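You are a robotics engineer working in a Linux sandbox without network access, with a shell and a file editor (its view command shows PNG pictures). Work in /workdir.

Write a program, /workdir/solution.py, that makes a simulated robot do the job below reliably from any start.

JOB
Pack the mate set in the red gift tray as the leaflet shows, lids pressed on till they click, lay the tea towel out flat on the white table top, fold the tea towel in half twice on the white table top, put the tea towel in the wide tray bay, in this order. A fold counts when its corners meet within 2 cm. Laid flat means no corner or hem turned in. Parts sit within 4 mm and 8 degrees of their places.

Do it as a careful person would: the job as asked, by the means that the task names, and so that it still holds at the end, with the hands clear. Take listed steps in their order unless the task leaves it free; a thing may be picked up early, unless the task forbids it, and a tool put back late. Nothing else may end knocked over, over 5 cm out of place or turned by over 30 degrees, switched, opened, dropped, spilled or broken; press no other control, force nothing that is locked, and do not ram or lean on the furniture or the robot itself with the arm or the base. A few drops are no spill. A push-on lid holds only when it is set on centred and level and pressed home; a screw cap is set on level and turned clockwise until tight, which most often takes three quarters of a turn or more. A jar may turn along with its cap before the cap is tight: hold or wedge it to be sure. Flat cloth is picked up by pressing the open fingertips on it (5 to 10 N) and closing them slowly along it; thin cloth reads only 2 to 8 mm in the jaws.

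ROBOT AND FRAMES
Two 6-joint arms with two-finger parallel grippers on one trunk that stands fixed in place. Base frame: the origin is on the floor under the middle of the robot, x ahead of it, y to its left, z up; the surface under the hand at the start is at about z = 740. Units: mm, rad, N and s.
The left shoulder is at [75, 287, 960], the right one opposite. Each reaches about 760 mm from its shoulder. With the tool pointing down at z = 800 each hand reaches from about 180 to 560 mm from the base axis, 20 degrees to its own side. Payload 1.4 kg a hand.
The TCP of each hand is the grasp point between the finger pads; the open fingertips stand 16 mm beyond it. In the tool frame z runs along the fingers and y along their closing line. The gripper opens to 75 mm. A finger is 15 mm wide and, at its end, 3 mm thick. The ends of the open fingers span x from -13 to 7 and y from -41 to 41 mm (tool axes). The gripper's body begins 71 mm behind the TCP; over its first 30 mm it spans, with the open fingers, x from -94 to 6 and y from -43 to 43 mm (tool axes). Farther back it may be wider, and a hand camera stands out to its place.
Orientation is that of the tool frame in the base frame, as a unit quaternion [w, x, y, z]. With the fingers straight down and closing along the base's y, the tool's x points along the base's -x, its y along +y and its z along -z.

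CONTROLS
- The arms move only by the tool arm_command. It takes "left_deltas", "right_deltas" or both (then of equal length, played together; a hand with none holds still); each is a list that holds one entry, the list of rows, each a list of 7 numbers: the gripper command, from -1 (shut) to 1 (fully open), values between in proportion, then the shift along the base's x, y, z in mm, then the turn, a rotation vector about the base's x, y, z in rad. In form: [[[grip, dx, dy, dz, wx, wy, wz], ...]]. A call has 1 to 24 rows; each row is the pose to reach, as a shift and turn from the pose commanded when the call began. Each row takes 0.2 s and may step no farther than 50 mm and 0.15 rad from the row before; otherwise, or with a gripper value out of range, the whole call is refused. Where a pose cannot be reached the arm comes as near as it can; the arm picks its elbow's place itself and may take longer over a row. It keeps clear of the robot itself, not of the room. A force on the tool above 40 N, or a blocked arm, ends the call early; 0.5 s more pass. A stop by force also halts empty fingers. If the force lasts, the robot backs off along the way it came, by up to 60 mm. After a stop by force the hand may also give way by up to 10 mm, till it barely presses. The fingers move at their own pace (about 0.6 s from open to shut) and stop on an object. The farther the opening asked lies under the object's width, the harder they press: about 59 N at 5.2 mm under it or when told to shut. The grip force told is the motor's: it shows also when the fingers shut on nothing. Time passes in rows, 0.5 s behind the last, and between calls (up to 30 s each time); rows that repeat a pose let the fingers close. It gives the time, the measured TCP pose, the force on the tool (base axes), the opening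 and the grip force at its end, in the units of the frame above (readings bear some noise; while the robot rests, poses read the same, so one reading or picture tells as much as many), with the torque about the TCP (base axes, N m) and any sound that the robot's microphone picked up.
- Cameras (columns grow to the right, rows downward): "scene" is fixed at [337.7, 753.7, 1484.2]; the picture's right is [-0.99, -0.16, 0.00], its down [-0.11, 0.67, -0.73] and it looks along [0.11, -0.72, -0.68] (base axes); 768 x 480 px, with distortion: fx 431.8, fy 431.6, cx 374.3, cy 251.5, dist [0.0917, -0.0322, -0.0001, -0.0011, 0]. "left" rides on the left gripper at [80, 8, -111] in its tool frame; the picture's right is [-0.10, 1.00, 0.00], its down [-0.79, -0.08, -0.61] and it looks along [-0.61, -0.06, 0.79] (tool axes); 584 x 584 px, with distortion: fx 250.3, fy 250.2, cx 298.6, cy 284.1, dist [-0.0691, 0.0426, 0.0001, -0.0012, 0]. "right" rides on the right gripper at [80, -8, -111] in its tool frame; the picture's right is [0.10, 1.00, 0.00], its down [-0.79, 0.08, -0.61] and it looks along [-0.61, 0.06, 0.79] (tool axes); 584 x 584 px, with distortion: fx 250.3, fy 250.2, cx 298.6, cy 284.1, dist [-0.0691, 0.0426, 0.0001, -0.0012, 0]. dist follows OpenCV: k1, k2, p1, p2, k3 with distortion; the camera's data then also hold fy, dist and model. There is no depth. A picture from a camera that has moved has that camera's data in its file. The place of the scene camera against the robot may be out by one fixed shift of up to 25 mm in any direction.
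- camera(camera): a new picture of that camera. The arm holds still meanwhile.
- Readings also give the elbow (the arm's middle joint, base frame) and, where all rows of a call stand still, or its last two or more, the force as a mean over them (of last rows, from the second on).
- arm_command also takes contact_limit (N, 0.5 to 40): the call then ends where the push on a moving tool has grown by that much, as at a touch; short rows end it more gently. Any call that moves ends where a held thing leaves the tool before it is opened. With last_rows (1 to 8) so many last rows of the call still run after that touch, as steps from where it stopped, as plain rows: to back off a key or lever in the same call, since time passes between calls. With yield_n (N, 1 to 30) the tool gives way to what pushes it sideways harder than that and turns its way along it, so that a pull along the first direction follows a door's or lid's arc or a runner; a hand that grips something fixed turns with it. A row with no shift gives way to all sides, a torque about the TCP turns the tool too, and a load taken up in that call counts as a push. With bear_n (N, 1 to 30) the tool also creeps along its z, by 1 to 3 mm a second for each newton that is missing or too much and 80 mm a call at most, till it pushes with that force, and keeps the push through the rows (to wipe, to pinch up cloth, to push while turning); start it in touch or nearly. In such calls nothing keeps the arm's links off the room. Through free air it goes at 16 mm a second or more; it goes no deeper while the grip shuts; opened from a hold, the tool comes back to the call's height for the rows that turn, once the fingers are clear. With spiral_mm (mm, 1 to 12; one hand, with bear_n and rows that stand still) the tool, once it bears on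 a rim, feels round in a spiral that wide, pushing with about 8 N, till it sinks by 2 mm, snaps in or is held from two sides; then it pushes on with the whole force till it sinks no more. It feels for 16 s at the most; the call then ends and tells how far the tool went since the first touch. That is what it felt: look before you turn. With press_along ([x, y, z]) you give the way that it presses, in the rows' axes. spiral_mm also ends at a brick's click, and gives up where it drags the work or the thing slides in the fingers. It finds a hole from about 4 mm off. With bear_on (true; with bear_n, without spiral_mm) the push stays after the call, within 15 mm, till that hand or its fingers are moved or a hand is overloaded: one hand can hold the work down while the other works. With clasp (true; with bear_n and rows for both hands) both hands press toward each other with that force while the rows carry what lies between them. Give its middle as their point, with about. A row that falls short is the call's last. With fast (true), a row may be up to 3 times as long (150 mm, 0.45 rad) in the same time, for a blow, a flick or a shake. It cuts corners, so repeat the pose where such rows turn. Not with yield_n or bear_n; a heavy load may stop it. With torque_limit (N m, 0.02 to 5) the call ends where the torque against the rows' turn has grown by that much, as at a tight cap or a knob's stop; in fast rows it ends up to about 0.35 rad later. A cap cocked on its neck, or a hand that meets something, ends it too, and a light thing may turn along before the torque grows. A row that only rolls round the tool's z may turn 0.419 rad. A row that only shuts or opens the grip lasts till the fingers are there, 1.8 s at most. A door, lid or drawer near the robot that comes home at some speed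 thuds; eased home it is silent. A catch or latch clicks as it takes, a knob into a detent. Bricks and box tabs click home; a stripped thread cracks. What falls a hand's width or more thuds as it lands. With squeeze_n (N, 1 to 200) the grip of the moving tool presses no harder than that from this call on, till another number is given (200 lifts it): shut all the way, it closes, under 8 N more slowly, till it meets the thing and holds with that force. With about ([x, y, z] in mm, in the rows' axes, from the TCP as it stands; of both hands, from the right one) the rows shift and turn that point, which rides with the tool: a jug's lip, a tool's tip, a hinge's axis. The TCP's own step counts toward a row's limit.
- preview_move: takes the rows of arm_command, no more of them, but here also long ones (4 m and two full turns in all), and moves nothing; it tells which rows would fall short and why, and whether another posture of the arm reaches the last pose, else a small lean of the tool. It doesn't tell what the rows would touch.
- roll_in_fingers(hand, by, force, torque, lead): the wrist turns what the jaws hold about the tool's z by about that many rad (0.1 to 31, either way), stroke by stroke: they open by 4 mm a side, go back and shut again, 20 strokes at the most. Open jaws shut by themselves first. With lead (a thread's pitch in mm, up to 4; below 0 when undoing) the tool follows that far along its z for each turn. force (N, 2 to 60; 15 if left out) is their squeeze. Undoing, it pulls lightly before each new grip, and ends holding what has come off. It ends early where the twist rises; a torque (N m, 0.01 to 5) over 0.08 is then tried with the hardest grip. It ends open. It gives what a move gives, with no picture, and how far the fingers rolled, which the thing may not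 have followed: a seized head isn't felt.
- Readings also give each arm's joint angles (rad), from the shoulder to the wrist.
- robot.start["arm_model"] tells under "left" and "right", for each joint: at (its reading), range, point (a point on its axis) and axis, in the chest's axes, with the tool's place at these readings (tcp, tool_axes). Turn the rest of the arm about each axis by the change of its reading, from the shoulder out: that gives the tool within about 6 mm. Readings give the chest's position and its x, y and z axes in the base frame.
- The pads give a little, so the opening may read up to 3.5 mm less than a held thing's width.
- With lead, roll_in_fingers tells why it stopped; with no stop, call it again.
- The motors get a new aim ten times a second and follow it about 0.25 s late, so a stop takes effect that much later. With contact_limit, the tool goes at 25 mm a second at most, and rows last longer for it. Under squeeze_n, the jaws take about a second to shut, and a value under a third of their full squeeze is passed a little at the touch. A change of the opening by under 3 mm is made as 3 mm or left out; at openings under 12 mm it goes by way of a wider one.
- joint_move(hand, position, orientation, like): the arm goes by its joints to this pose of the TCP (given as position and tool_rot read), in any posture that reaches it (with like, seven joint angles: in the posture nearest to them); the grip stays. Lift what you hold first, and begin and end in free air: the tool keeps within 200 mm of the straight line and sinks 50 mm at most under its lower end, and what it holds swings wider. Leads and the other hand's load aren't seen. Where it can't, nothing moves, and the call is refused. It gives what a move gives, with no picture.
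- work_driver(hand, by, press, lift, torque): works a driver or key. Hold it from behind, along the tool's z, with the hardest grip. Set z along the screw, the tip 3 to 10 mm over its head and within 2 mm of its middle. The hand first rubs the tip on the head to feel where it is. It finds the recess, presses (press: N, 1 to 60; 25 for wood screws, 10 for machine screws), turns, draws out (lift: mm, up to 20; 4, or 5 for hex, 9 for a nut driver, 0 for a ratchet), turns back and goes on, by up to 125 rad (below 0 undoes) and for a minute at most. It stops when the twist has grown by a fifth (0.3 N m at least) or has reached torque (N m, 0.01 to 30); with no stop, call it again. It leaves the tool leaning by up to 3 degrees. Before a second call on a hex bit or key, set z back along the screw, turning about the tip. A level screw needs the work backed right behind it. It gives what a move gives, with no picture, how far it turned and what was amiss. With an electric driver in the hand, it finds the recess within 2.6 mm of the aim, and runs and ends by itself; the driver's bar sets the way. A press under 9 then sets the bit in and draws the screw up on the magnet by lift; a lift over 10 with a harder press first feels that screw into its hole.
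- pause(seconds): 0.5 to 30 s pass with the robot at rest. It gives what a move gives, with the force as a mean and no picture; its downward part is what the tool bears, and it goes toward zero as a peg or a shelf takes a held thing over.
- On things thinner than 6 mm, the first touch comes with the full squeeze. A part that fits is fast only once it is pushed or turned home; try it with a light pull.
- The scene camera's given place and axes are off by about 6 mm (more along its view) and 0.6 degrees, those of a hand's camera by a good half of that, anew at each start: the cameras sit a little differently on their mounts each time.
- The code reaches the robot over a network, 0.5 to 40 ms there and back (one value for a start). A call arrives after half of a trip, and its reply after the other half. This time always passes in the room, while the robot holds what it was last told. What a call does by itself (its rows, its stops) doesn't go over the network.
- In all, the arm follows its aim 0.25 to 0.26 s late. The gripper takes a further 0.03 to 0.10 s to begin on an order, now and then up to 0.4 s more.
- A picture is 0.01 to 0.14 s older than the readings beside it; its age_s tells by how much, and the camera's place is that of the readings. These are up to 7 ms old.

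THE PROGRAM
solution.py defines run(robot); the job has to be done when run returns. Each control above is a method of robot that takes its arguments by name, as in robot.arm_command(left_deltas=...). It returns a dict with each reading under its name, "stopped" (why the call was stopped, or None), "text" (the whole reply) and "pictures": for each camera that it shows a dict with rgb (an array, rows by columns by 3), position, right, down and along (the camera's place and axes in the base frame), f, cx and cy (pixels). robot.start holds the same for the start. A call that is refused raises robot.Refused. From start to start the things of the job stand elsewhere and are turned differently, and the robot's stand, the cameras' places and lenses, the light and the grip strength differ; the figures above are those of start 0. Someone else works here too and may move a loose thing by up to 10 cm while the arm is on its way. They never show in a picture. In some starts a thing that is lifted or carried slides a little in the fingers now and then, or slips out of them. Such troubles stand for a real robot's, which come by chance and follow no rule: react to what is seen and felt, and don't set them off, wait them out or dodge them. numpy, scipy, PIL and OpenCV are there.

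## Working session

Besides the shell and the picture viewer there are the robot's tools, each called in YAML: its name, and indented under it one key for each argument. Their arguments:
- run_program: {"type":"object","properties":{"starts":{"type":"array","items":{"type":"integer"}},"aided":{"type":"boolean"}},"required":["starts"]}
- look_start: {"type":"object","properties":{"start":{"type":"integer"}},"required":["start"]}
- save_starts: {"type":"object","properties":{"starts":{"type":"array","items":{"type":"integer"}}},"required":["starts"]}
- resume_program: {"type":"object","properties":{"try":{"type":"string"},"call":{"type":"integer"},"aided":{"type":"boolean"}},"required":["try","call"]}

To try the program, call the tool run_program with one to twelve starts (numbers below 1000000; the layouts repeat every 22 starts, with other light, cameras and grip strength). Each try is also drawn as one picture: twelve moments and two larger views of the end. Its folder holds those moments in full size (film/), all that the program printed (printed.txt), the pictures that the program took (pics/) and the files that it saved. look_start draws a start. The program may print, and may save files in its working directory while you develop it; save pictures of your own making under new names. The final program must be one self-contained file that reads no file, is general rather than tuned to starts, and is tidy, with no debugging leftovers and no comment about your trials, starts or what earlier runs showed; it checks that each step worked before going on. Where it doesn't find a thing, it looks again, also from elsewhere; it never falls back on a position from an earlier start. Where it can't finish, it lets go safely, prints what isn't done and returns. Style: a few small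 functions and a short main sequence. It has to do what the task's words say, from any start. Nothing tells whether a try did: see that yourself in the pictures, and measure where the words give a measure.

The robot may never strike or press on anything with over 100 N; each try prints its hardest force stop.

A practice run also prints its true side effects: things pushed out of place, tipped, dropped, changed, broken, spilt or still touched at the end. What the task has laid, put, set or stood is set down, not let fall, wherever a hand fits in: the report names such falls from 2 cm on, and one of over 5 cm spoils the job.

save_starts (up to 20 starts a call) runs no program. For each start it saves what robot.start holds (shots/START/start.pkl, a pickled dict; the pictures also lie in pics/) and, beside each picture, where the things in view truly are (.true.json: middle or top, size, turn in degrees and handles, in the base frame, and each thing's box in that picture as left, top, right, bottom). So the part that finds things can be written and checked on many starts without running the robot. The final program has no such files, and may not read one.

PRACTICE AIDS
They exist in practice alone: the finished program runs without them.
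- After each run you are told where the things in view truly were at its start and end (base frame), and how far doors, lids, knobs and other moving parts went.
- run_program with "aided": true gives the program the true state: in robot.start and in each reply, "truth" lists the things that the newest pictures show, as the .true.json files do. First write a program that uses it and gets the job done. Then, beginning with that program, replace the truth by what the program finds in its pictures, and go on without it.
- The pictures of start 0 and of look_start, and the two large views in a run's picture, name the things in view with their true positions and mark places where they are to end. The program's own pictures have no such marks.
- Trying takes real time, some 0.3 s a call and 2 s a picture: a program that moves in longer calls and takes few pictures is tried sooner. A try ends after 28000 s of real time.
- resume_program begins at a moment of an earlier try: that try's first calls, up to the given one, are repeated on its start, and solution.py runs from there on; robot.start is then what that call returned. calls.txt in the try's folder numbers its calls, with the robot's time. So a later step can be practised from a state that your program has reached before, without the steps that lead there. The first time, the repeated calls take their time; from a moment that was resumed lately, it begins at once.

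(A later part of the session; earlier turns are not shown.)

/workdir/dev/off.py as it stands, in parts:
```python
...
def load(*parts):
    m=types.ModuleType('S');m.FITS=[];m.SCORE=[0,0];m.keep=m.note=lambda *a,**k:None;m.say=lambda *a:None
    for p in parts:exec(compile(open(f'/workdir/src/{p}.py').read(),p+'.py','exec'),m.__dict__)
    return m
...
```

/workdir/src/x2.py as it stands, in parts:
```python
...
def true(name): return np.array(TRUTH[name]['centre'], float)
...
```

```bash
cd /workdir && cat src/fold.py src/x9.py src/debug.py; cat dev/lg.sh; cat dev/top.py
```

```text
# ---------------------------------------------------------------- folding the towel

def along_hem(first, second):
    """The pose of a corner, turned so that its long edge points at the other corner."""
    swing = heading(second[0] - first[0]) - heading(first[1][:, 0])
    return first[0], about(2, np.radians(swing)) @ first[1]


def aim(bench, arm, corner, spot, yaw, look, height=CLOTH):
    """Where and how a hand is to pinch a spot of the towel, after a close look at the dots round it."""
    point = placed(corner, look)
    TAG[0] = 'T fold aim'  #D
    corner = by_dots(look_down(bench, arm, point, pinch_pose(arm, point, yaw)[1]), corner, spot, height) or corner
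    return pinch_pose(arm, placed(corner, spot), yaw + wrap(heading(corner[1][:, 0]), 90))


def first_fold(bench, four):
    """Lifts the towel by the middles of its short edges and draws it down, doubled, toward the robot."""
    left, right = bench.left, bench.right
    middle = TOWEL[1] / 2 + 3
    park(left)
    spots = {arm: aim(bench, arm, along_hem(*two), [15, middle, 0], 90, [inset, middle, 0])
             for arm, two, inset in ((right, four[:2], 95), (left, four[1::-1], 45))}
    say('MID', [s[0] for s in spots.values()])  #D
    if pinch(spots, 44):
        TAG[0] = 'T pinched'; View(left); View(right)  #D
        sides, frames = {arm: tips(arm)[1] for arm in spots}, {arm: facing(90) for arm in spots}
        x = (tips(left)[0] + tips(right)[0]) / 2
        draw(sides, frames, [(x, 90), (x, 195), (500, 195), (500, 195)], 20)
        scene('fold1 hang')  #D
        draw(sides, frames, [(485, 165), (310, 35), (285, 10)], 20)
        fingers({arm: 50 for arm in spots})
        draw(sides, frames, [(270, 25)])
    release([left, right])

class Desk: pass
SMOOTH = [1]
def fresh(robot):
    L, R = Arm(robot, 'left'), Arm(robot, 'right')
    TAG[0] = 'cal'; say('start', start_no())
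    b = Desk(); b.left, b.right = L, R
    b.tray = calibrate(R)
    move(R, [330, -580, 1000], facing(-30, 10))
    calibrate(L, b.tray)
    b.d = b.tray[0] - at(TRUTH['red gift tray']['centre'], TABLE)
    b.right_edge = b.tray[0][1] + 212 + 50
    return b
def second(b, a, d, lean, shift):
    L, R = b.left, b.right; TAG[0] = 'T fold1 overview'
    cs, _ = overview(b, True); park(L); scene('fold1')
    two = [corner_near([c for c in cs if c[1][0, 1] < 0], np.array([455, b.right_edge + y, 742]), 90) for y in (0, 460)]
    p, f = aim(b, a, along_hem(*two), [230 + shift, d, 0], 0, [230, 70, 0], CLOTH + 4)
    pinch({a: (p, f)}, 50, 9); say('MID2', a.name, d, lean, shift, p, a.opening); TAG[0] = 'T pinched'; View(a)
    end = b.right_edge + (20 if not lean else 70); y0 = end + 300
    sweep({a: [at(p, 850), at(p, 1000), [p[0] - 20, y0, 1000], [p[0] - 20, y0, 1000]] if a is L else [at(p, 850), at(p - [20, 0, 0], 1000), [p[0] - 50, p[1] + 40, 1000], [p[0] - 50, p[1] + 40, 1000]]}, {a: facing(0)}, 20); scene('fold2 hang')
    x, y0 = tips(a)[:2]; F = {a: about(0, np.radians(lean)) @ facing(0)}
    sweep({a: [[x, y0 - 15, 965], [x, end + 25, 785], [x, end, 756]]}, F, 20); TAG[0] = 'T fold2 laid'; View(a)
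    fingers({a: 56 if not lean else 30}); sweep({a: [[x, end - 15, 775] if not lean else [x, end - 35, 790]]}, F); release([a], 56); TAG[0] = 'T fold2 overview'; overview(b, True); park(L); scene('fold2')
def main(robot):
    b = fresh(robot); N = start_no(); SMOOTH[0] = N % 3
    four = spread(b); scene('flat')
    first_fold(b, four)
    second(b, *[(b.left, 30, 0, 10), (b.left, 60, 0, 10), (b.right, 30, 40, 4), (b.right, 60, 40, 4)][N % 4])


import pickle, time, traceback
np.set_printoptions(precision=1, suppress=True, linewidth=200)
LOG = open("log.txt", "w")
PICS = []
FITS = []
SCORE = [0, 0]
TRUTH = {}
T0 = time.time()
def say(*a):
    print(*a, file=LOG, flush=True)
def note(reply, rows, first, options):
    for arm, poses in rows.items():
        p, R = poses[min(first + 23, len(poses) - 1)]
        say(f"  t{reply['time_s']:.1f} r{time.time()-T0:.0f} {arm.name[0]} n{len(poses)}", p, 'e', arm.point - p, np.degrees(turn_vector(arm.frame @ R.T)), 'F', arm.force, 'op', arm.opening, options or '', reply['stopped'] or '')
    extra = [l for l in reply['text'].split('\n') if not l.startswith(('left_', 'right_', 'chest', 'time_s')) and 'joints allow' not in l]
    extra = [l[:110] for l in extra if 'stops so far' not in l]
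    if extra: say('    >>', extra)
TAG = ['']
def keep(reply, name, arm=None, tag=''):
    tag = tag or TAG[0]; del FITS[:]
    p = reply['pictures'][name]
    for t in reply.get('truth') or []: TRUTH[t['name']] = t
    PICS.append(dict(cam=name, tag=tag, taken=reply.get('taken'), pic={k: (cv2.imencode('.png', np.array(p[k]))[1] if k == 'rgb' else p[k]) for k in p.keys()}, truth=reply.get('truth'),
        arm=arm and {k: v for k, v in arm.__dict__.items() if k != 'robot'}))
    t = TRUTH.get('tea towel')
    say('PIC', len(PICS) - 1, name, tag, *((np.array(t['own_corners']).astype(int).tolist(), t['lies_open'], t['top_z']) if t and (tag.startswith('T') or name == 'scene') else ()))
def shot(robot, name, arm=None, tag='T'):
    keep(robot.camera(camera=name), name, arm, tag)
def corners():
    return np.array(TRUTH['tea towel']['own_corners'])
def run(robot):
    ROBOT.append(robot)
    try:
        main(robot)
    except Exception:
        say(traceback.format_exc()); print(traceback.format_exc()[-150:])
    pickle.dump(PICS, open('log.pkl', 'wb'))
NAMES = {("tin", "green"): "green yerba tin", ("tin", "pink"): "pink sugar tin", ("tin", "orange"): "orange coffee tin", ("cup", "cup"): "wooden mate cup",
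         ("lid", "green"): "green tin lid", ("lid", "pink"): "pink tin lid", ("lid", "orange"): "orange tin lid", "straw": "steel drinking straw"}
def true_miss(key):
    if NAMES[key] not in TRUTH: return ''
    t, tr = TRUTH[NAMES[key]], TRUTH['red gift tray']
    P = at(tr['centre'], 740), about(2, np.radians(wrap(tr['yaw'], 90)))
    goal = STRAW_SEAT[0] if key == 'straw' else at(RINGS[key[1]], SEAT_HEIGHTS[key[0]] + HEIGHTS[key[0]] / 2)
    return f"TRUE {placed(P, goal) - t['centre']} tilt {t['tilt']} tray {tr['centre'][:2]} {tr['yaw']}"
SCENES = np.array([[338, 754, 1484], [236, 1400, 1979], [-519, 797, 2226], [156, -425, 1776], [208, -835, 1928], [-326, 812, 2268], [331, 1068, 1771], [42, -158, 2112], [104, 756, 1421], [116, 385, 1684], [344, 506, 1565], [246, 730, 1453], [-216, 669, 1892], [68, 250, 2211], [-287, 766, 2322], [-362, -1708, 2275], [163, 761, 1502], [169, -710, 1705], [14, 1080, 1592], [42, -868, 2013], [-100, -1410, 1892], [262, -1164, 1674], [230, 790, 1944], [-216, 1721, 2261], [68, 263, 1856], [169, -256, 1815], [301, -577, 1696], [211, -574, 1701], [310, 1028, 1818], [230, -591, 1612], [183, -901, 1413], [209, 607, 1507], [78, 858, 1632], [-60, 1000, 2182], [78, -877, 1955], [-503, 854, 2146], [-17, 392, 1730], [175, 710, 1536], [-796, -2533, 1814], [73, 913, 1107]])
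ROBOT = []
def start_no():
    return int(length(SCENES - ROBOT[0].start['pictures']['scene']['position']).argmin())
def scene(tag):
    shot(ROBOT[0], 'scene', None, tag)
def hide_board(view):
    for n in ('green tin lid', 'green yerba tin'):
        if n in TRUTH: view.hide(np.vstack([circle(TRUTH[n]['centre'] + np.array([0, 0, z]), 55) for z in ((-10, 15) if 'lid' in n else (-45, 45))]))
#!/bin/bash
# lg.sh run pattern : compact log view
for d in /workdir/runs/$1_start*; do echo "== ${d##*/}"; grep -E "$2" $d/log.txt | sed -E 's/array\(//g; s/\)//g; s/ +/ /g; s/\[ /[/g; s/PIC ([0-9]+) scene/#\1/; s/\], \[/|/g; s/, /,/g; s/take_end/te/; s/right/R/; s/left/L/; s/np.float64\(//g; s/ 74[0-9]\.[0-9]? ?\]/]/g' | tr '\n' ';' | sed 's/;#/\n#/g; s/;corners/\n  corners/g'; echo; done
"""top.py cols run[:first-last] ... : each overview rectified to one top view (x up, y left), with the following pinches"""
from c1 import *
import re
S=load('core','vision','tray','towel')
def rect(vs,sc=2.2,y0=520,y1=-200,x0=660,x1=130):
    xs,ys=np.arange(x0,x1,-sc),np.arange(y0,y1,-sc);g=np.stack([*np.meshgrid(xs,ys,indexing='ij'),np.full((len(xs),len(ys)),743.)],-1)
    out=np.full(g.shape,90,np.uint8);best=np.full(g.shape[:2],1e9)
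    for v in vs:
        uv=v.project(g).astype(np.float32);ok=cv2.remap(v.free,uv[...,0],uv[...,1],cv2.INTER_NEAREST)>0;d=np.where(ok,S.length(g-v.eye[0]),2e9)
        im=cv2.remap(v.raw[...,::-1].copy(),uv[...,0],uv[...,1],cv2.INTER_LINEAR);out[d<best]=im[d<best];best=np.minimum(best,d)
    return out,lambda p:(int((y0-p[1])/sc),int((x0-p[0])/sc))
if __name__=='__main__':
  ims=[];labs=[]
  for a in sys.argv[2:]:
    run,_,sel=a.partition(':');L=data(run);T=open(f'/workdir/runs/{run}/log.txt').read().split('\n');lo,hi=map(int,sel.split('-')) if sel else(0,999);i=0
    while i<len(L):
        if 'overview' not in L[i]['tag'] or not lo<=i<=hi:i+=1;continue
        j=i
        while j<len(L) and j<i+4 and L[j]['tag']==L[i]['tag']:j+=1
        im,px=rect([replay(S,e) for e in L[i:j]]);t=th(L[j-1],'tea towel')
        for c in(t['own_corners'] if t else[]):cv2.circle(im,px(c+L[i]['d']),2,(0,0,255),-1)
        k=next(k for k,l in enumerate(T) if l.startswith(f'PIC {j-1} '))
        for l in T[k+1:]:
            if 'overview' in l and l.startswith('PIC'):break
            if m:=re.match(r'take_end (\w+) (\w+) \[(.*)\] (\S+) (\S+) (\S+)',l):
                p=np.array(m[3].split(),float);u=S.toward(float(m[5])+90)*float(m[6])/2;cv2.line(im,px(p-u),px(p+u),(255,0,0) if m[1]=='left' else(200,0,200),2)
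            if l.startswith('corners'):
                for c in re.findall(r'array\(\[(.*?)\]',l):cv2.circle(im,px(np.array(c.split(','),float)),5,(0,140,255),1)
        ims.append(im);labs.append(f"{run[9:]}:{i} {t and t['lies_open']}");i=j
  mont(ims,'../v/a.png',int(sys.argv[1]),None,labs)
```

```bash
cd /workdir && cat src/parts.py src/pack.py
```

```text
# ---------------------------------------------------------------- the mate set

BOARD_TOP = TABLE + 6
RADIUS = 27.5
HEIGHTS = {"tin": 85.0, "cup": 79.0, "lid": 16.0}
LABEL_EDGES = np.array([2.4, 11.3, 16.7, 74.6])
CUP_PROFILE = np.array([[1.0, 6, 14, 24, 36, 50, 62, 72], [22.3, 24.3, 26.2, 26.5, 26.7, 26.5, 24.1, 24.4]])
CUP_RIM = np.array([73.9, 23.8, 78.9, 20.2])
TINTS = {"green": (-1, 1, 0), "pink": (0, -2, 2), "orange": (0.5, 0.5, -1), "cup": (-1.2, 0.8, -1)}


def paint(view, colour):
    """How much each pixel looks like this colour of the set, from 0 to 1."""
    red, yellow = view.r - view.g, view.g - view.b
    if colour == "green":
        return ramp(-red, 0.0, 0.45) * ramp(yellow, 0, 0.2)
    if colour == "pink":
        return ramp(-yellow - 0.25 * red, -0.01, 0.13) * ramp(red, 0.1, 0.3)
    if colour == "cup":
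        return ramp(-view.g, 0.95, 1.25) * ramp(yellow, 0.05, 0.3) * ramp(red, 0.1, 0.3) * ramp(-view.r, 0.5, 0.8)
    return ramp(red, 0.28, 0.48) * ramp(yellow, 0.05, 0.3) * np.maximum(ramp(view.r, -0.9, -0.5), ramp(yellow, 0.8, 1.1))


def flanks(heights, radii, eye):
    """Where the silhouette of a turned shape touches it: the angle from the eye's side, and both curves."""
    off = np.arccos(np.clip((radii - np.gradient(radii, heights) * (heights - eye[2])) / length(eye[:2]), -1, 1))
    angles = np.arctan2(eye[1], eye[0]) + np.array([off, -off])
    right, left = np.dstack([radii * np.cos(angles), radii * np.sin(angles), [heights] * 2])
    return np.degrees(off), [right, left[::-1]]


def part_outline(kind, colour):
    def outline(view, eye):
        layer, front = view.tint(TINTS[colour]), heading(eye)

        def arc(height, radius, half, middle=front):
            return circle(height * UP, radius, middle - half, middle + half, 16)

        if kind == "tin":
            off, curves = flanks(np.linspace(20, 70, 14), np.full(14, RADIUS), eye)
            curves += [arc(height, RADIUS, 0.85 * off[0])[::(-1) ** k] for k, height in enumerate(LABEL_EDGES)]
        elif kind == "lid":
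            off = np.degrees(np.arccos(min(1, RADIUS / length(eye[:2]))))
            curves = [arc(-1.2, 27.7, off), *(arc(15.6, 27.2, 90 - off / 2, front + side * (90 + off / 2)) for side in (1, -1))]
            layer = view.tint((2, -2, 0)) if colour == "orange" else layer
            return [(points, layer) for points in curves] + [(arc(15.6, 27.2, 0.8 * off), view.g)]
        else:
            heights = np.linspace(1, 70, 24)
            radii = CubicSpline(*CUP_PROFILE)(heights)
            off, curves = flanks(heights, radii, eye)
            curves += [arc(heights[0], radii[0], off[0]), arc(*CUP_RIM[:2], 55)[::-1]]
            return [(points, layer) for points in curves] + [(circle(CUP_RIM[2] * UP, CUP_RIM[3]), -view.g)]
        return [(points, layer) for points in curves]

    return outline


def spot(view, kind, colour, near, reach):
    """The pose of an upright part that stands within reach of a point, or None."""
    steps = np.arange(-reach, reach + 1, 4.0)
    spots = at(near, BOARD_TOP) + np.stack(np.meshgrid(steps, steps, [0]), -1).reshape(-1, 3)
    front = unit((view.eye[0] - spots) * [1, 1, 0])
    axes = np.stack([front, np.cross(UP, front), 0 * front + UP], 1)
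    if kind == "lid":
        inside = np.vstack([circle(16 * UP, 20, 0, 315, 8), circle(6 * UP, 26, -40, 40, 3), [[0, 0, 16]]])
        outside = np.vstack([circle(16 * UP, 38, 90, 270, 7), circle(0 * UP, 38, -60, 60, 5)])
    else:
        inside = np.vstack([circle(height * UP, 24, -55, 55, 3) for height in (9, 25, 58, 68)])
        outside = [[0, y, z] for y in (-38, 38) for z in (20, 40, 60)] + [[42, -15, 0], [42, 15, 0], [-40, 0, 90]]
    layer = (paint(view, colour) - 0.3) * view.free
    score = [sample(layer, view.project(spots[:, None] + np.array(points) @ axes)).mean(1) for points in (inside, outside)]
    score, peaks = score[0] - score[1], []
    while len(peaks) < 3 and score.max() > 0.3:
        apart = length(spots - spots[score.argmax()])
        peaks.append(spots[(score > score.max() - 0.08) & (apart < 25)].mean(0))
        score[apart < 40] = 0
    middle, pose, share = HEIGHTS[kind] / 2 * UP, None, 0
    for lean in [np.zeros(3), *circle(0, 0.18, 0, 300, 6)]:
        for peak in peaks:
            if share < 0.8:
                guess = peak + middle - turn(lean) @ middle, turn(lean)
                found = settle(view, kind, colour, guess, [10, 10, 1.5, 4, 4, 0])
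                if found[1] > share and found[0][1][2, 2] > 0.95 and abs(found[0][0][2] - BOARD_TOP) < 12:
                    pose, share = found
    SCORE[:] = len(peaks), share  #D
    return pose if share > 0.5 else None


def settle(view, kind, colour, guess, spread):
    """The best fit of a part near a guess of its pose, and the share of its outline that was found."""
    scale = 1000 / length(guess[0] - view.eye[0])
    return max((fit([view], part_outline(kind, colour), guess, spread, [*np.round(scale * np.array(first)), 3, 2])
                for first in ([1], [2, 1], [3.5, 2, 1])), key=lambda found: found[1])


def grounds(view):
    """How much each pixel looks like the board, and like the tray rather than its red gleam on steel."""
    red = cv2.morphologyEx(view.r - view.g, cv2.MORPH_OPEN, np.ones((5, 5)))
    return ramp(view.g - view.b, 0.05, 0.45), ramp(red, 0.25, 1.1)


def straw_outline(view, eye):
    """The straw lies along its x, with the bulb at the positive end."""
    across, layer = unit(np.cross(eye, [1, 0, 0])) * np.sign(eye[2]), -np.maximum(*grounds(view))
    angles = np.radians(np.linspace(-125, 125, 22))[:, None]
    bulb = [66.5, 0, 0] + 11 * np.cos(angles) * [1, 0, 0] + 6.7 * np.sin(angles) * across
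    return [(line([-74, 0, 0], [52, 0, 0], 24)[::side] - side * 3.6 * across, layer) for side in (1, -1)] + [(bulb, layer)]


def spot_straw(view, near, reach):
    """The pose of the straw if it lies within reach of a point and at about that height, or None."""
    steps = np.arange(-reach - 100, reach + 101, 2.0)
    spots = np.stack(np.meshgrid(steps, steps, [0], indexing="ij"), -1)[:, :, 0]
    layers = [np.float32(sample((0.4 - layer) * view.free, view.project(near + spots))) for layer in grounds(view)]
    inner, best = spots[reach // 2:-(reach // 2), reach // 2:-(reach // 2)], []
    for yaw in np.radians(np.arange(0, 360, 3)):
        x, y = np.moveaxis((inner @ about(2, yaw))[..., :2], 2, 0)
        beyond = np.minimum(np.hypot(np.maximum(np.abs(x) - 74, 0), y) - 3.5, np.hypot(np.maximum(np.abs(x - 66) - 4, 0), y) - 7)
        inside, *sides = (np.float32(mask / mask.sum()) for mask in (beyond < 0, *((np.abs(beyond - 5) < 3) & (side * y > 0) for side in (1, -1))))
        for layer in layers:
            score = np.minimum(*(cv2.matchTemplate(layer, inside - side, cv2.TM_CCORR) for side in sides))
            best.append((score.max(), yaw, steps[50 + np.array(np.unravel_index(score.argmax(), score.shape))]))
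    best.sort(key=lambda entry: -entry[0])
    fits = [(*fit([view], straw_outline, (near + at(shift, 0), about(2, yaw + flip * np.pi)), [6, 6, 0.3, 0, 0.3, 4]), flip)
            for _, yaw, shift in best[:2] for flip in (0, 1)]
    pose, share, _ = max(fits, key=lambda found: found[1] - 0.1 * found[2])
    SCORE[:] = round(float(best[0][0]), 2), round(float(share), 2)  #D
    return pose if share > (0.3 if reach < 100 else 0.5) and best[0][0] > 0.25 else None


# ---------------------------------------------------------------- packing the set

PARTS = [(kind, colour) for kind in ("tin", "lid") for colour in ("green", "pink", "orange")] + [("cup", "cup")]
PAD = np.array([-3.0, 0.0, 10.0])
GRIP_HEIGHTS = {"tin": 56, "cup": 47, "lid": 11}
SEAT_HEIGHTS = {"tin": TRAY_FLOOR, "cup": TRAY_FLOOR, "lid": TRAY_FLOOR + 78}
STRAW_SEAT = np.array([-90.0, -122.6, 29.0]), about(2, np.pi / 2)
STRAW_GRIP = np.array([-3.0, 0, 8]), np.diag([1.0, -1, -1])
SURVEY_LOOKS = [(130, 90, 230, -10, 32), (130, -100, 230, 10, 32), (90, 0, 290, 0, 25), (150, 190, 230, -20, 35),
                (150, -200, 230, 20, 35), (-40, -20, 280, 0, 8)]


class Bench:
    """What is known about the tray and the parts of the set."""

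    def __init__(self, arm, tray):
        self.arm, self.tray, self.poses, self.packed = arm, tray, {}, []

    def tops(self, *left_out):
        return np.reshape([placed(pose, HEIGHTS[key[0]] * UP) for key, pose in self.poses.items() if key not in left_out], (-1, 3))

    def seat(self, key, tray=None):
        return joined(tray or self.tray, (at(RINGS[key[1]], SEAT_HEIGHTS[key[0]]), np.eye(3)))

    def look_for(self, view, keys):
        """Notes where these parts are now, as far as the picture shows them. Returns those that it shows."""
        seen = {key: spot(view, *key, *((self.poses[key][0], 130) if key in self.poses else (self.tray[0] + [200, 0, 0], 380)))
                for key in keys}
        say('look_for', {k: p and p[0] for k, p in seen.items()})  #D
        seen = {key: pose for key, pose in seen.items() if pose}
        self.poses.update(seen)
        return list(seen)

    def survey(self, keys):
        """Looks from one place after another until these parts are found."""
        for key in keys:
            self.poses.pop(key, None)
        for *offset, yaw, tilt in SURVEY_LOOKS:
            if missing := [key for key in keys if key not in self.poses]:
                self.look_for(look_from(self.arm, placed(self.tray, offset), yaw, tilt), missing)

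    def tray_in(self, view):
        """The tray's pose as this picture shows it; looks from higher up if the tray has been moved."""
        for key, pose in self.poses.items():
            view.hide(placed(pose, np.vstack([circle(z * UP, RADIUS + 2.5) for z in (20 * (key in self.packed), HEIGHTS[key[0]] + 2)])))
        pose, share = max((fit([view], tray_outline, self.tray, [8, 8, 3, 1, 1, 2], reaches) for reaches in ((10, 5, 3, 2), (24, 12, 6, 3, 2))),
                          key=lambda found: found[1])
        say('tray_in', pose[0], np.degrees(turn_vector(pose[1])), round(share, 2))  #D
        if share < 0.4:
            return None
        self.place_tray(pose)
        return pose

    def place_tray(self, pose):
        self.tray = at(pose[0], TABLE), about(2, np.radians(heading(pose[1][:, 0])))
        self.poses.update({key: self.seat(key) for key in self.packed})

    def find_tray_again(self):
        rise(self.arm, 930)
        for *offset, yaw, tilt in TRAY_LOOKS[self.arm.name]:
            if pose := find_tray(look_from(self.arm, self.tray[0] + offset + 40 * UP, yaw, tilt), self.tray[0], 0.45):
                return self.place_tray(pose)
        raise Trouble("the tray is not to be seen")


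def clearance(pose, tops):
    """How far the hand and its camera's view stay from the table, the robot and parts with these tops."""
    centres = placed(pose, HAND_BALLS[:, :3])
    offsets = centres[:, None] - tops
    apart = np.hypot(np.maximum(length(offsets[..., :2]) - RADIUS, 0), np.maximum(offsets[..., 2], 0))
    return min(off_base(pose), (np.c_[apart, centres[:, 2] - TABLE + 8].min(1) - HAND_BALLS[:, 3]).min())


def handiest(arm, poses, tops):
    """Of these poses of the hand, the least awkward one that is in reach and clear of the other parts."""
    def cost(pose):
        joints = np.degrees(arm.joints(*pose))
        lean = np.degrees(np.arccos(-pose[1][2, 2]))
        return lean + 0.15 * abs(joints[5]) + 0.2 * abs(joints[4]) + 4 * max(0, 12 - clearance(pose, tops))

    poses = [(p, f) for p, f in poses if arm.reaches(p, f, 0.07) and arm.reaches(p + 50 * UP, f)]
    if not poses:
        raise Trouble(f"it is out of the {arm.name} hand's reach")
    return min(poses, key=cost)


def rise(arm, height):
    if arm.point[2] < height - 5:
        move(arm, at(arm.point, height), within=20)


def cross_to(arm, goal, tops, hanging):
    """Takes the hand, and what hangs that far below it, over the parts that stand in its way."""
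    way = line(arm.point, goal[0], 20)
    in_way = length(way[:, None, :2] - tops[:, :2]).min(0) < 90
    height = max(max([TABLE + 36, *tops[in_way, 2]]) + 14 + hanging, goal[0][2])
    return travel({arm: [(at(arm.point, max(height, arm.point[2])), arm.frame), (at(goal[0], height), goal[1]), goal]})


def grip_on(point, frame):
    return point - frame @ PAD, frame


def come_over(bench, key):
    """Brings the open hand over a part, following it if it is moved. Returns the frame for the grip, or None."""
    arm, kind = bench.arm, key[0]
    for _ in range(5):
        before = bench.poses[key]
        point = placed(before, GRIP_HEIGHTS[kind] * UP)
        frames = [facing(arm.bearing(point) + yaw, tilt) for yaw in range(-60, 61, 10) for tilt in range(0, 56, 3)]
        hand, frame = handiest(arm, [grip_on(point, frame) for frame in frames], bench.tops(key))
        hover = at(hand, before[0][2] + HEIGHTS[kind] + 45) + 20 * unit(at(frame[:, 0], 0))
        cross_to(arm, (hover, frame), bench.tops(), 20)
        TAG[0] = 'hover ' + ' '.join(key)  #D
        if key not in bench.look_for(View(arm), [other for other in bench.poses if other == key or other[0] != "lid" and other not in bench.packed]):
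            return None
        if length(bench.poses[key][0] - before[0]) < 15:
            return frame
    return None


def take(bench, key):
    """Grips a part. Returns its pose in the hand, or None."""
    arm, kind = bench.arm, key[0]
    arm.gap = 72
    if (frame := come_over(bench, key)) is None:
        return None
    for above in (HEIGHTS[kind] - GRIP_HEIGHTS[kind] + 16, 0):
        before = bench.poses[key]
        move(arm, *grip_on(placed(before, GRIP_HEIGHTS[kind] * UP) + above * UP, frame), step=15, within=4)
        TAG[0] = 'at ' + ' '.join(key)  #D
        if bench.look_for(View(arm), [key]) and length(bench.poses[key][0] - before[0]) > 15:
            return None
    move(arm, *grip_on(placed(bench.poses[key], GRIP_HEIGHTS[kind] * UP), frame), within=4)
    fingers({arm: 0}, rows=4)
    if not holds(arm):
        return None
    held = joined(undone(arm.pose()), bench.poses[key])
    held = held[0] - [0, placed(held, GRIP_HEIGHTS[kind] * UP)[1], 0], held[1]
    TAG[0] = 'shut ' + ' '.join(key)  #D
    return in_hand(View(arm), key, held, 0.55)


def holds(arm):
    return 44 < arm.opening < 60


def in_hand(view, key, held, least):
    """The pose of a held part in the hand: as the picture shows it if it does, else as it was."""
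    pose, share = settle(view, *key, joined(view.hand, held), [3, 3, 2, 2, 2, 0] if key[0] == "tin" else [2, 2, 1, 1, 1, 0])
    seen = joined(undone(view.hand), pose)
    say('in_hand', seen[0], seen[0] - held[0], np.degrees(turn_vector(seen[1] @ held[1].T)), round(share, 2))  #D
    return seen if share > least else held


def way_in(kind, seat, forward_way):
    """Poses and pushes that lead a part into its seat. A tin goes in tipped, its leading edge first."""
    if kind == "lid":
        return [((placed(seat, z * UP), seat[1]), push) for z, push in
                ((14, 0), (11, 0), (8, 0), (6, 1), (4, 3), (2, 6), (1, 10), (1, 15), (1, 20), (0, 24), (0, 28), (0, 28), (0, 28))]
    if kind == "cup":
        return [((placed(seat, z * UP), seat[1]), push) for z, push in zip(np.linspace(28, -1, 12), np.linspace(0, 3, 12))]
    steps = [(-4.5, 27, 10, 0), (-4.5, 18, 10, 0), (2, 15.5, 10, 1), (2, 12, 0, 2), (0, -1, 0, 3), (0, -1, 0, 3)]
    way = []
    for ahead, height, tip, push in [steps[0], *np.vstack([line(*pair, 5)[1:] for pair in zip(steps, steps[1:])])][:-2]:
        tipped = turn(np.cross(UP, forward_way) * np.radians(tip))
        way.append(((placed(seat, height * UP) + (RADIUS + ahead) * forward_way - tipped @ forward_way * RADIUS, tipped @ seat[1]), push))
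    return way


def put_in(bench, key, held):
    """Carries a held part to its seat and puts it in. Tells whether it went home."""
    arm, kind = bench.arm, key[0]
    tops, seat = bench.tops(key, ("tin", key[1])), bench.seat(key)
    spun = [joined((seat[0], about(2, np.radians(spin))), undone(held)) for spin in range(0, 360, 8)]
    spin = seat[1].T @ handiest(arm, spun, tops)[1] @ held[1]

    def rows_for(tray):
        seat = joined(bench.seat(key, tray), (np.zeros(3), spin))
        way = way_in(kind, seat, -unit(at(joined(seat, undone(held))[1][:, 0], 0)))
        return [joined(pose, undone(held)) for pose, _ in way], [push for _, push in way]

    for attempt in range(5):
        point, frame = rows_for(bench.tray)[0][0]
        if length((point - arm.point)[:2]) > 25:
            cross_to(arm, (point + 14 * UP, frame), bench.tops(key), arm.point[2] - joined(arm.pose(), held)[0][2] + 4)
        else:
            move(arm, at(arm.point, point[2] + 8), step=15)
        for look in range(5):
            if not holds(arm):
                return False
            TAG[0] = 'over ' + ' '.join(key)  #D
            view = View(arm)
            held = in_hand(view, key, held, 0.6 if kind == "tin" else 0.8)
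            bench.poses[key] = joined(view.hand, held)
            if not (tray := bench.tray_in(view)):
                bench.find_tray_again()
                break
            rows, pushes = rows_for(tray)
            miss = placed(rows[0], held[0]) - bench.poses[key][0]
            say('miss', miss, true_miss(key))  #D
            if look == 4 or length(miss[:2]) < 2 and abs(miss[2]) < 6:
                reply = play({arm: rows}, pushes=pushes)
                short = joined(arm.pose(), held)[0][2] - bench.seat(key, tray)[0][2]
                say('short', short)  #D
                ease(arm)
                if "snap" in reply["text"] if kind == "lid" else short < 5 and holds(arm):
                    return True
                break
            move(arm, *rows[0], step=10, within=20)
    return False


def let_go(arm, gap):
    fingers({arm: gap})
    move(arm, arm.point + 55 * UP, step=20, within=20)


def pack_part(bench, key):
    arm = bench.arm
    for _ in range(5):
        if key not in bench.poses:
            bench.survey([key])
        if key in bench.poses and (held := take(bench, key)) and put_in(bench, key, held):
            TAG[0] = 'in ' + ' '.join(key); View(arm); say('true', true_miss(key))  #D
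            let_go(arm, 68)
            TAG[0] = 'done ' + ' '.join(key); View(arm); say('DONE', key, true_miss(key))  #D
            bench.packed.append(key)
            bench.poses[key] = bench.seat(key)
            return
        if holds(arm) and arm.gap < 40:
            raise Trouble(f"the {key[1]} {key[0]} does not go home")
        let_go(arm, 72)
        bench.poses.pop(key, None)
    raise Trouble(f"the {key[1]} {key[0]} could not be picked up")


def rolled(bench, straw, held):
    """The handiest pose of the hand that holds the straw so; the straw may roll about its own axis."""
    poses = [joined((straw[0], straw[1] @ about(0, np.radians(roll))), undone(held)) for roll in range(-40, 41, 2)]
    return handiest(bench.arm, poses, bench.tops())


def find_straw(bench):
    for *offset, yaw, tilt in SURVEY_LOOKS[1:] + SURVEY_LOOKS[:1]:
        view = look_from(bench.arm, placed(bench.tray, offset), yaw, tilt)
        for height in (30, 9):
            if straw := spot_straw(view, placed(bench.tray, [130, -40, height]), 300):
                return straw
    raise Trouble("the straw is not to be seen")


def take_straw(bench, straw):
    """Grips the straw. Returns its pose in the hand, or None."""
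    arm = bench.arm
    arm.gap = 36
    for above in (55, 22):
        point, frame = rolled(bench, straw, STRAW_GRIP)
        cross_to(arm, (point + above * UP, frame), bench.tops(), 20)
        TAG[0] = 'hover straw'  #D
        before, straw = straw, spot_straw(View(arm), straw[0], 60)
        say('straw', straw and straw[0], SCORE)  #D
        if not straw or above < 30 and length(straw[0] - before[0]) > 15:
            return None
    move(arm, *rolled(bench, straw, STRAW_GRIP), step=10, within=3)
    fingers({arm: 0}, rows=4)
    held = joined(undone(arm.pose()), straw)
    return (held[0] * [1, 0, 1], STRAW_GRIP[1]) if arm.opening > 3 else None


def lay_straw(bench, held):
    """Lays the held straw in the clips."""
    arm = bench.arm
    point, frame = rolled(bench, joined(bench.tray, STRAW_SEAT), held)
    cross_to(arm, (point + 22 * UP, frame), bench.tops(), 25)
    for look in range(5):
        if arm.opening < 3:
            return
        TAG[0] = 'over straw'  #D
        view = View(arm)
        straw, share = fit([view], straw_outline, joined(view.hand, held), [4, 0.5, 1.5, 0, 2, 0.5], (10, 4, 2))
        held = joined(undone(view.hand), straw) if share > 0.3 else held
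        view.hide(placed(straw, np.vstack([circle([x, 0, 0], 8) for x in (-75, 72)])))
        if not (tray := bench.tray_in(view)):
            bench.find_tray_again()
            return lay_straw(bench, held)
        point, frame = rolled(bench, joined(tray, STRAW_SEAT), held)
        say('miss', point - arm.point, held[0], share, true_miss('straw'))  #D
        if look and length((point - arm.point)[:2]) < 1.5:
            break
        move(arm, point + 11 * UP, frame, step=10, within=20)
    play({arm: [(point + z * UP, frame) for z in (8, 5, 2, 0, -2, -2)]}, pushes=0)
    ease(arm)


def pack_straw(bench):
    arm, straw = bench.arm, None
    for _ in range(5):
        if held := take_straw(bench, straw or find_straw(bench)):
            lay_straw(bench, held)
        let_go(arm, 30)
        TAG[0] = 'done straw'  #D
        view = View(arm)
        straw = spot_straw(view, placed(bench.tray, STRAW_SEAT[0]), 40)
        seat = joined(bench.tray_in(view) or bench.tray, STRAW_SEAT)
        say('DONE straw', straw and placed(undone(seat), straw[0]), SCORE, true_miss('straw'))  #D
        if straw and length((straw[0] - seat[0])[:2]) < 2.6 and straw[1][:, 0] @ seat[1][:, 0] > 0.997:
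            return
    raise Trouble("the straw does not lie in its clips")


def pack_set(bench):
    bench.survey(PARTS)
    for key in PARTS:
        pack_part(bench, key)
    pack_straw(bench)
```

```bash
cd /workdir && ls dev runs | head -100; cat dev/c1.py dev/show.py dev/zc.py dev/sc.py dev/state.py; cat src/x4.py src/x8.py; cat build.py
```

```text
dev:
c1.py
fing.py
fit1.py
fit2.pkl
fit2.py
fit3.py
g1.py
g2.py
g3.py
kin.py
l1.py
l2.py
lg.sh
lib0.py
m1.py
m2.py
m3.py
mont.py
off.py
p1.py
r1.py
r2.py
s1.py
s2.py
s3.py
sc.py
show.py
state.py
sum.py
sum2.py
t1.py
t2.py
top.py
vis.py
w1.py
w2.py
w3.py
w4.py
z.py
zc.py

runs:
003_start0
004_start0
005_start17
005_start3
005_start6
006_start0
006_start10
006_start7
007_start0
007_start12
007_start3
007_start7
008_start0
008_start12
008_start3
008_start7
009_start0
009_start3
010_start0
010_start3
011_start0
011_start12
011_start3
011_start7
012_start0
012_start3
012_start6
012_start7
013_start0
013_start1
013_start2
013_start3
013_start4
013_start5
014_start0
014_start1
014_start2
014_start3
014_start5
014_start6
015_start6
016_start6
017_start0
017_start1
017_start10
017_start2
017_start3
017_start5
017_start7
017_start8
from off import *
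import re,os
S=load('core','vision','tray')
np.set_printoptions(precision=2)
def frame(run):
    t=open(glob.glob(f'/workdir/runs/{run}')[0]+'/log.txt').read();m=re.search(r'^cal \[([^\]]*)\]',t,re.M)
    if not m:return frame(max(r for r in map(os.path.basename,glob.glob('/workdir/runs/*_'+run.split('_')[1])) if r<run))
    return np.array(m.group(1).split(),float)
N={'green yerba tin':('tin','green'),'pink sugar tin':('tin','pink'),'orange coffee tin':('tin','orange'),'wooden mate cup':('cup','cup'),'green tin lid':('lid','green'),'pink tin lid':('lid','pink'),'orange tin lid':('lid','orange')}
def data(run):
    L=log(run);est=frame(run);t0=next(th(e,'red gift tray') for e in L if th(e,'red gift tray'))['centre']
    for e in L:e['d']=est-S.at(t0,740)
    return L
if __name__=='__main__':
  C={};im=np.full((600,900,3),255,np.uint8)
  for s in(0,3,7,12):
    for e in data(f'008_start{s}')[8:]:
        if not e['tag'].startswith(('survey','hover','near','up','done')):continue
        v=replay(S,e)
        for t in e['truth']:
            if t['name'] in N and t['tilt']<12:
                c=t['centre']+e['d'];u=S.unit(S.at(v.eye[0]-c,0));k=N[t['name']]
                P=c+np.array([u*27+[0,0,z] for z in(-15,15,20)]) if k[0]!='lid' else S.circle(c+[0,0,8],12,count=6)
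                if v.shows(P).all():
                    uv=v.project(P);C.setdefault(k,[]).append([np.median(S.sample(l,uv)) for l in(v.r-v.g,v.g-v.b,v.r)])
            if t['name']=='mate set board':
                P=np.array([t['centre']+e['d']+[-72,y,-12] for y in(-190,-30,60,130)])
                if v.shows(P).all():C.setdefault(('board',),[]).append([np.median(S.sample(l,v.project(P))) for l in(v.r-v.g,v.g-v.b,v.r)])
        sub=(v.free>0)&(np.random.rand(584,584)<.004)
        for a,b,c in zip((v.r-v.g)[sub],(v.g-v.b)[sub],v.raw[sub]):cv2.circle(im,(int(450+a*250),int(430-b*200)),1,tuple(int(x) for x in c[::-1]),-1)
  for k,c in C.items():print(k,len(c),np.percentile(c,[8,50,92],axis=0).T.round(2).tolist())
  for a in np.arange(-1.5,2.1,.5):cv2.line(im,(int(450+a*250),0),(int(450+a*250),600),(200,200,200));cv2.line(im,(0,int(430-a*200)),(900,int(430-a*200)),(200,200,200))
  cv2.imwrite('../v/a.png',im)
import sys,pickle,cv2,glob
from mont import mont
def pics(run):
    L=pickle.load(open(glob.glob(f'/workdir/runs/{run}')[0]+'/log.pkl','rb'))
    for e in L:e['pic']['rgb']=cv2.imdecode(e['pic']['rgb'],1)
    return L
if __name__=='__main__':
    cols,w=int(sys.argv[1]),int(sys.argv[2]);ims=[];labs=[]
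    for a in sys.argv[3:]:
        run,_,sel=a.partition(':');L=pics(run)
        if sel in('scene','left','right'):I=[i for i,e in enumerate(L) if e['cam']==sel]
        elif sel.startswith('@'):I=[i for i,e in enumerate(L) if e['tag'].startswith(sel[1:])]
        elif '-' in sel[1:] and ',' not in sel:a,b=sel.split('-');I=range(int(a),min(int(b)+1,len(L)))
        elif sel:I=[int(s)%len(L) for s in sel.split(',')]
        else:I=range(len(L))
        for i in I:
            im=L[i]['pic']['rgb'][...,::-1]
            if L[i]['cam']!='scene':im=im[:400]
            ims.append(im);labs.append(f"{run.split('start')[-1]}:{i} {L[i]['cam'][0]} {L[i]['tag']}")
    mont(ims,'/workdir/v/a.png',cols,w,labs)
"""zc.py cols run:pic:corner ... : zoom on a true corner"""
from c1 import *
S=load('core','vision','tray','towel')
ims=[];labs=[];C={}
for a in sys.argv[2:]:
    run,i,k=a.split(':');L=C.setdefault(run,data(run));e=L[int(i)];v=replay(S,e);t=np.array(th(e,'tea towel')['own_corners'])+e['d']
    p=t[int(k)]+S.unit(t.mean(0)-t[int(k)])*20;uv=v.project(p);r=55*250/S.length(p-v.eye[0])
    im=cv2.resize(cv2.getRectSubPix(v.raw[...,::-1].copy(),(int(2*r),int(2*r)),tuple(map(float,uv))),(300,300),interpolation=cv2.INTER_CUBIC)
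    ims.append(cv2.normalize(im,None,0,255,cv2.NORM_MINMAX));labs.append(f"{run[9:]}:{i} z{t[int(k)][2]:.0f}")
mont(ims,'../v/a.png',int(sys.argv[1]),None,labs)
"""sc.py cols width run:tagsubstr,... : crops of scene pictures round the work area"""
from off import *
S=load('core','vision')
cols,w=int(sys.argv[1]),int(sys.argv[2]);ims=[];labs=[]
for a in sys.argv[3:]:
    run,_,sel=a.partition(':')
    for i,e in enumerate(log(run)):
        if e['cam']!='scene' or (sel and not any(s in e['tag'] for s in sel.split(','))):continue
        p=e['pic'];P,R=S.camera_pose(p);K=np.array([[p['f'],0,p['cx']],[0,p['fy'],p['cy']],[0,0,1]])
        X=np.array([[x,y,z] for x,y,z in((150,-200,740),(620,-200,740),(150,480,740),(620,480,740),(420,100,1050))],float)
        uv=cv2.projectPoints((X-P)@R,np.zeros(3),np.zeros(3),K,np.array(p['dist']))[0][:,0];lo,hi=np.maximum(uv.min(0),0),np.minimum(uv.max(0),p['rgb'].shape[1::-1]);c=(lo+hi)/2;r=max(hi-lo)/2
        ims.append(cv2.resize(cv2.getRectSubPix(p['rgb'][...,::-1].copy(),(int(2*r),int(2*r)),tuple(map(float,c))),(w,w),interpolation=cv2.INTER_CUBIC));labs.append(f"{run.split('start')[-1]}:{i} {e['tag']}")
mont(ims,'../v/a.png',cols,None,labs)
"""state.py run -> src/state.py: the calibration of that run, for resumed experiments"""
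from c1 import *
run=sys.argv[1];L=log(run);out="\n\nSAVED = {\n"
for n in('left','right'):
    a=[e['arm'] for e in L if e['cam']==n][-1]
    out+=f" '{n}': "+repr({k:(np.round(a[k],6).tolist() if k!='mount' else [np.round(x,7).tolist() for x in a[k]]) for k in('errors','lens_shift','white','mount')})+",\n"
t=next(th(e,'red gift tray') for e in L if th(e,'red gift tray'))
out+=f" 'tray': {frame(run).tolist()}, 'true_tray': {list(map(float,t['centre']))}}}\n"
out+='''class Desk: pass
def restore(robot):
    b = Desk()
    for n, side in (('left', 1), ('right', -1)):
        a = Arm.__new__(Arm); a.robot, a.name, a.side, a.foot = robot, n, side, np.array([60.0, 300.0 * side, 960.0])
        a.lag = a.lead = a.strain = np.zeros(6)
        for k, v in SAVED[n].items(): setattr(a, k, np.array(v) if k != 'mount' else tuple(map(np.array, v)))
        a.read(robot.start); a.gap = a.opening if a.opening > 9 else 0; setattr(b, n, a)
    b.tray = np.array(SAVED['tray']), np.eye(3); b.right_edge = b.tray[0][1] + 262
    return b
'''
open('/workdir/src/state.py','w').write(out)


def main(robot):
    L, R = Arm(robot, 'left'), Arm(robot, 'right')
    TAG[0] = 'cal'
    bench = Bench(R, calibrate(R))
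    move(L, [330, 250, 1020], facing(0, 10))
    TAG[0] = 'survey'
    pack_set(bench)
    TAG[0] = 'end'
    look_from(R, bench.tray[0] + [-50, -60, 240], 0, 0)
    TAG[0] = 'leaflet'
    look_from(R, np.array([500, -100, 960.]), 15, 65)
    look_from(R, np.array([540, -60, 930.]), 15, 60)

def find(b, a, guess, yaw, stacked=False):
    TAG[0] = 'T corner'
    c = corner_near(corners_in(look_down(b, a, placed(guess, [50, 40, 0]), facing(yaw)), stacked), guess[0], 50)
    say('find', a.name, c and c[0], guess[0]); return c or guess
def pair(b, a, two, yaw, high, stacked=False):
    mid = (two[0][0] + two[1][0]) / 2; TAG[0] = 'T fold pair'
    cs = corners_in(towel_view(b, a, (at(mid, CLOTH) - facing(yaw) @ [10, 0, high], facing(yaw))), stacked)
    new = [corner_near(cs, c[0], 40) for c in two]; say('pair', [n and n[0] for n in new], [c[0] for c in two])
    return [n or c for n, c in zip(new, two)]
def main(robot):
    b = restore(robot); L, R = b.left, b.right
    far = {R: (np.array([575., -46, 742]), about(2, np.radians(95))), L: (np.array([514., 421, 742]), about(2, np.radians(-85)) @ about(0, np.pi))}
    park(L)
    def grab(a, c, tag):
        spot, yaw, gap = (28, 8), 0, 38
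        for k in range(3):
            c = find(b, a, c, 0); p = placed(c, [spot[0] + 4 * k, spot[1] + 3 * k, 0]); f = level_frame(a, p, yaw + wrap(heading(c[1][:, 1]), 180), 20)
            ok = pinch(a, p, f, gap + 5 * k); say('GRAB', tag, a.name, k, p, round(yaw_of(f)), a.opening)
            if ok: return p, f
            release([a])
        raise Trouble('no grip')
    F = {}
    for a in (R, L): grab(a, far[a], 'far'); F[a] = facing(0)
    sides = stretch(b, F)
    go = lambda way, step=25: sweep({a: [[x, y, z] for x, z in way] for a, y in sides.items()}, F, step)
    go([(300, 1080), (225, 1105), (225, 1105)]); scene('hang'); TAG[0] = 'T hang'; View(L)
    go([(245, 1065), (530, 790), (562, 750)])
    scene('lay'); TAG[0] = 'T laid'; View(L); View(R)
    release([L, R], 50); TAG[0] = 'T overview'
    cs, _ = overview(b); four = flat_corners(cs); park(L); scene('flat')
    if not four: return
    for a, two in ((R, four[0::2]), (L, four[1::2])):
        two = pair(b, a, two, 90, 190); p = sum(placed(c, [14, 0, 0]) for c in two) / 2
        F[a] = level_frame(a, p, heading(two[1][0] - two[0][0]) + 90, 10); pinch(a, p, F[a], 44); say('MID', a.name, p, a.opening); sides[a] = p[1]; TAG[0] = 'T pinched'; View(a)
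        F[a] = facing(90)
    go([(400, 830), (400, 935), (480, 935), (480, 935)], 20); scene('fold1 hang'); TAG[0] = 'T fold1 hang'; View(R)
    go([(465, 905), (305, 775), (285, 750)], 20); TAG[0] = 'T fold1 laid'; View(R); View(L)
    fingers({a: 50 for a in F}); go([(270, 765)]); release([L, R], 50); TAG[0] = 'T fold1 overview'
    cs, _ = overview(b, True); park(L); scene('fold1')
    two = [corner_near(cs, np.array([455, sides[a], 742]), 90) for a in (R, L)]
    two = pair(b, R, two, 0, 250, True); p = sum(placed(c, [0, 84, 0]) for c in two) / 2
    f = level_frame(R, p, heading(two[1][0] - two[0][0]) - 90, 10); pinch(R, p, f, 50, 9); say('MID', p, R.opening); TAG[0] = 'T pinched'; View(R)
    sweep({R: [at(p, 850), at(p, 995), at(p + [0, 50, 0], 995), at(p + [0, 50, 0], 995)]}, {R: facing(0)}, 20); scene('fold2 hang'); TAG[0] = 'T fold2 hang'; View(R)
    sweep({R: [at(p + [0, 35, 0], 965), at(p + [0, -185, 0], 780), at(p + [0, -205, 0], 752)]}, {R: facing(0)}, 20); TAG[0] = 'T fold2 laid'; View(R)
    fingers({R: 56}); sweep({R: [at(p + [0, -220, 0], 770)]}, {R: facing(0)}); release([R], 56); TAG[0] = 'T fold2 overview'; overview(b, True); park(L); scene('fold2')
import sys
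parts=sys.argv[1:]
src=''.join(open(f'src/{p}.py').read() for p in parts)
compile(src,'solution.py','exec')
open('solution.py','w').write(src)
```

```bash
cd /workdir/dev && python3 top.py 5 017_start7 017_start8 017_start3 && python3 - <<'E'
import json
d=json.load(open('/workdir/shots/3/pics/000_scene.true.json')) if __import__('os').path.exists('/workdir/shots/3/pics/000_scene.true.json') else None
for t in (d if isinstance(d,list) else d.get('things',d)):
    if 'towel' in t['name'] or 'tray' in t['name']: print(t)
E
```

```text
{'name': 'tea towel', 'centre': [360.0, 95.0, 769.0], 'corners': [[261.0, 150.0, 754.0], [211.0, 46.0, 754.0], [463.0, 56.0, 755.0], [465.0, 138.0, 741.0]], 'top_z': 825.0, 'own_corners': [[335.0, 73.0, 741.0], [496.0, 90.0, 741.0], [413.0, 27.0, 782.0], [222.0, 47.0, 741.0]], 'lies_open': 0.17, 'box': [197, 207, 306, 326]}
{'name': 'wide tray bay', 'top': [310.0, -301.0, 745.0], 'size': [234.0, 290.0], 'yaw': -90.0}
{'name': 'red gift tray', 'centre': [310.0, -390.0, 757.0], 'size': [425.0, 300.0, 35.0], 'yaw': -90.0, 'tilt': 0, 'foot_top_z': [740.0, 775.0], 'box': [275, 304, 589, 505]}
```

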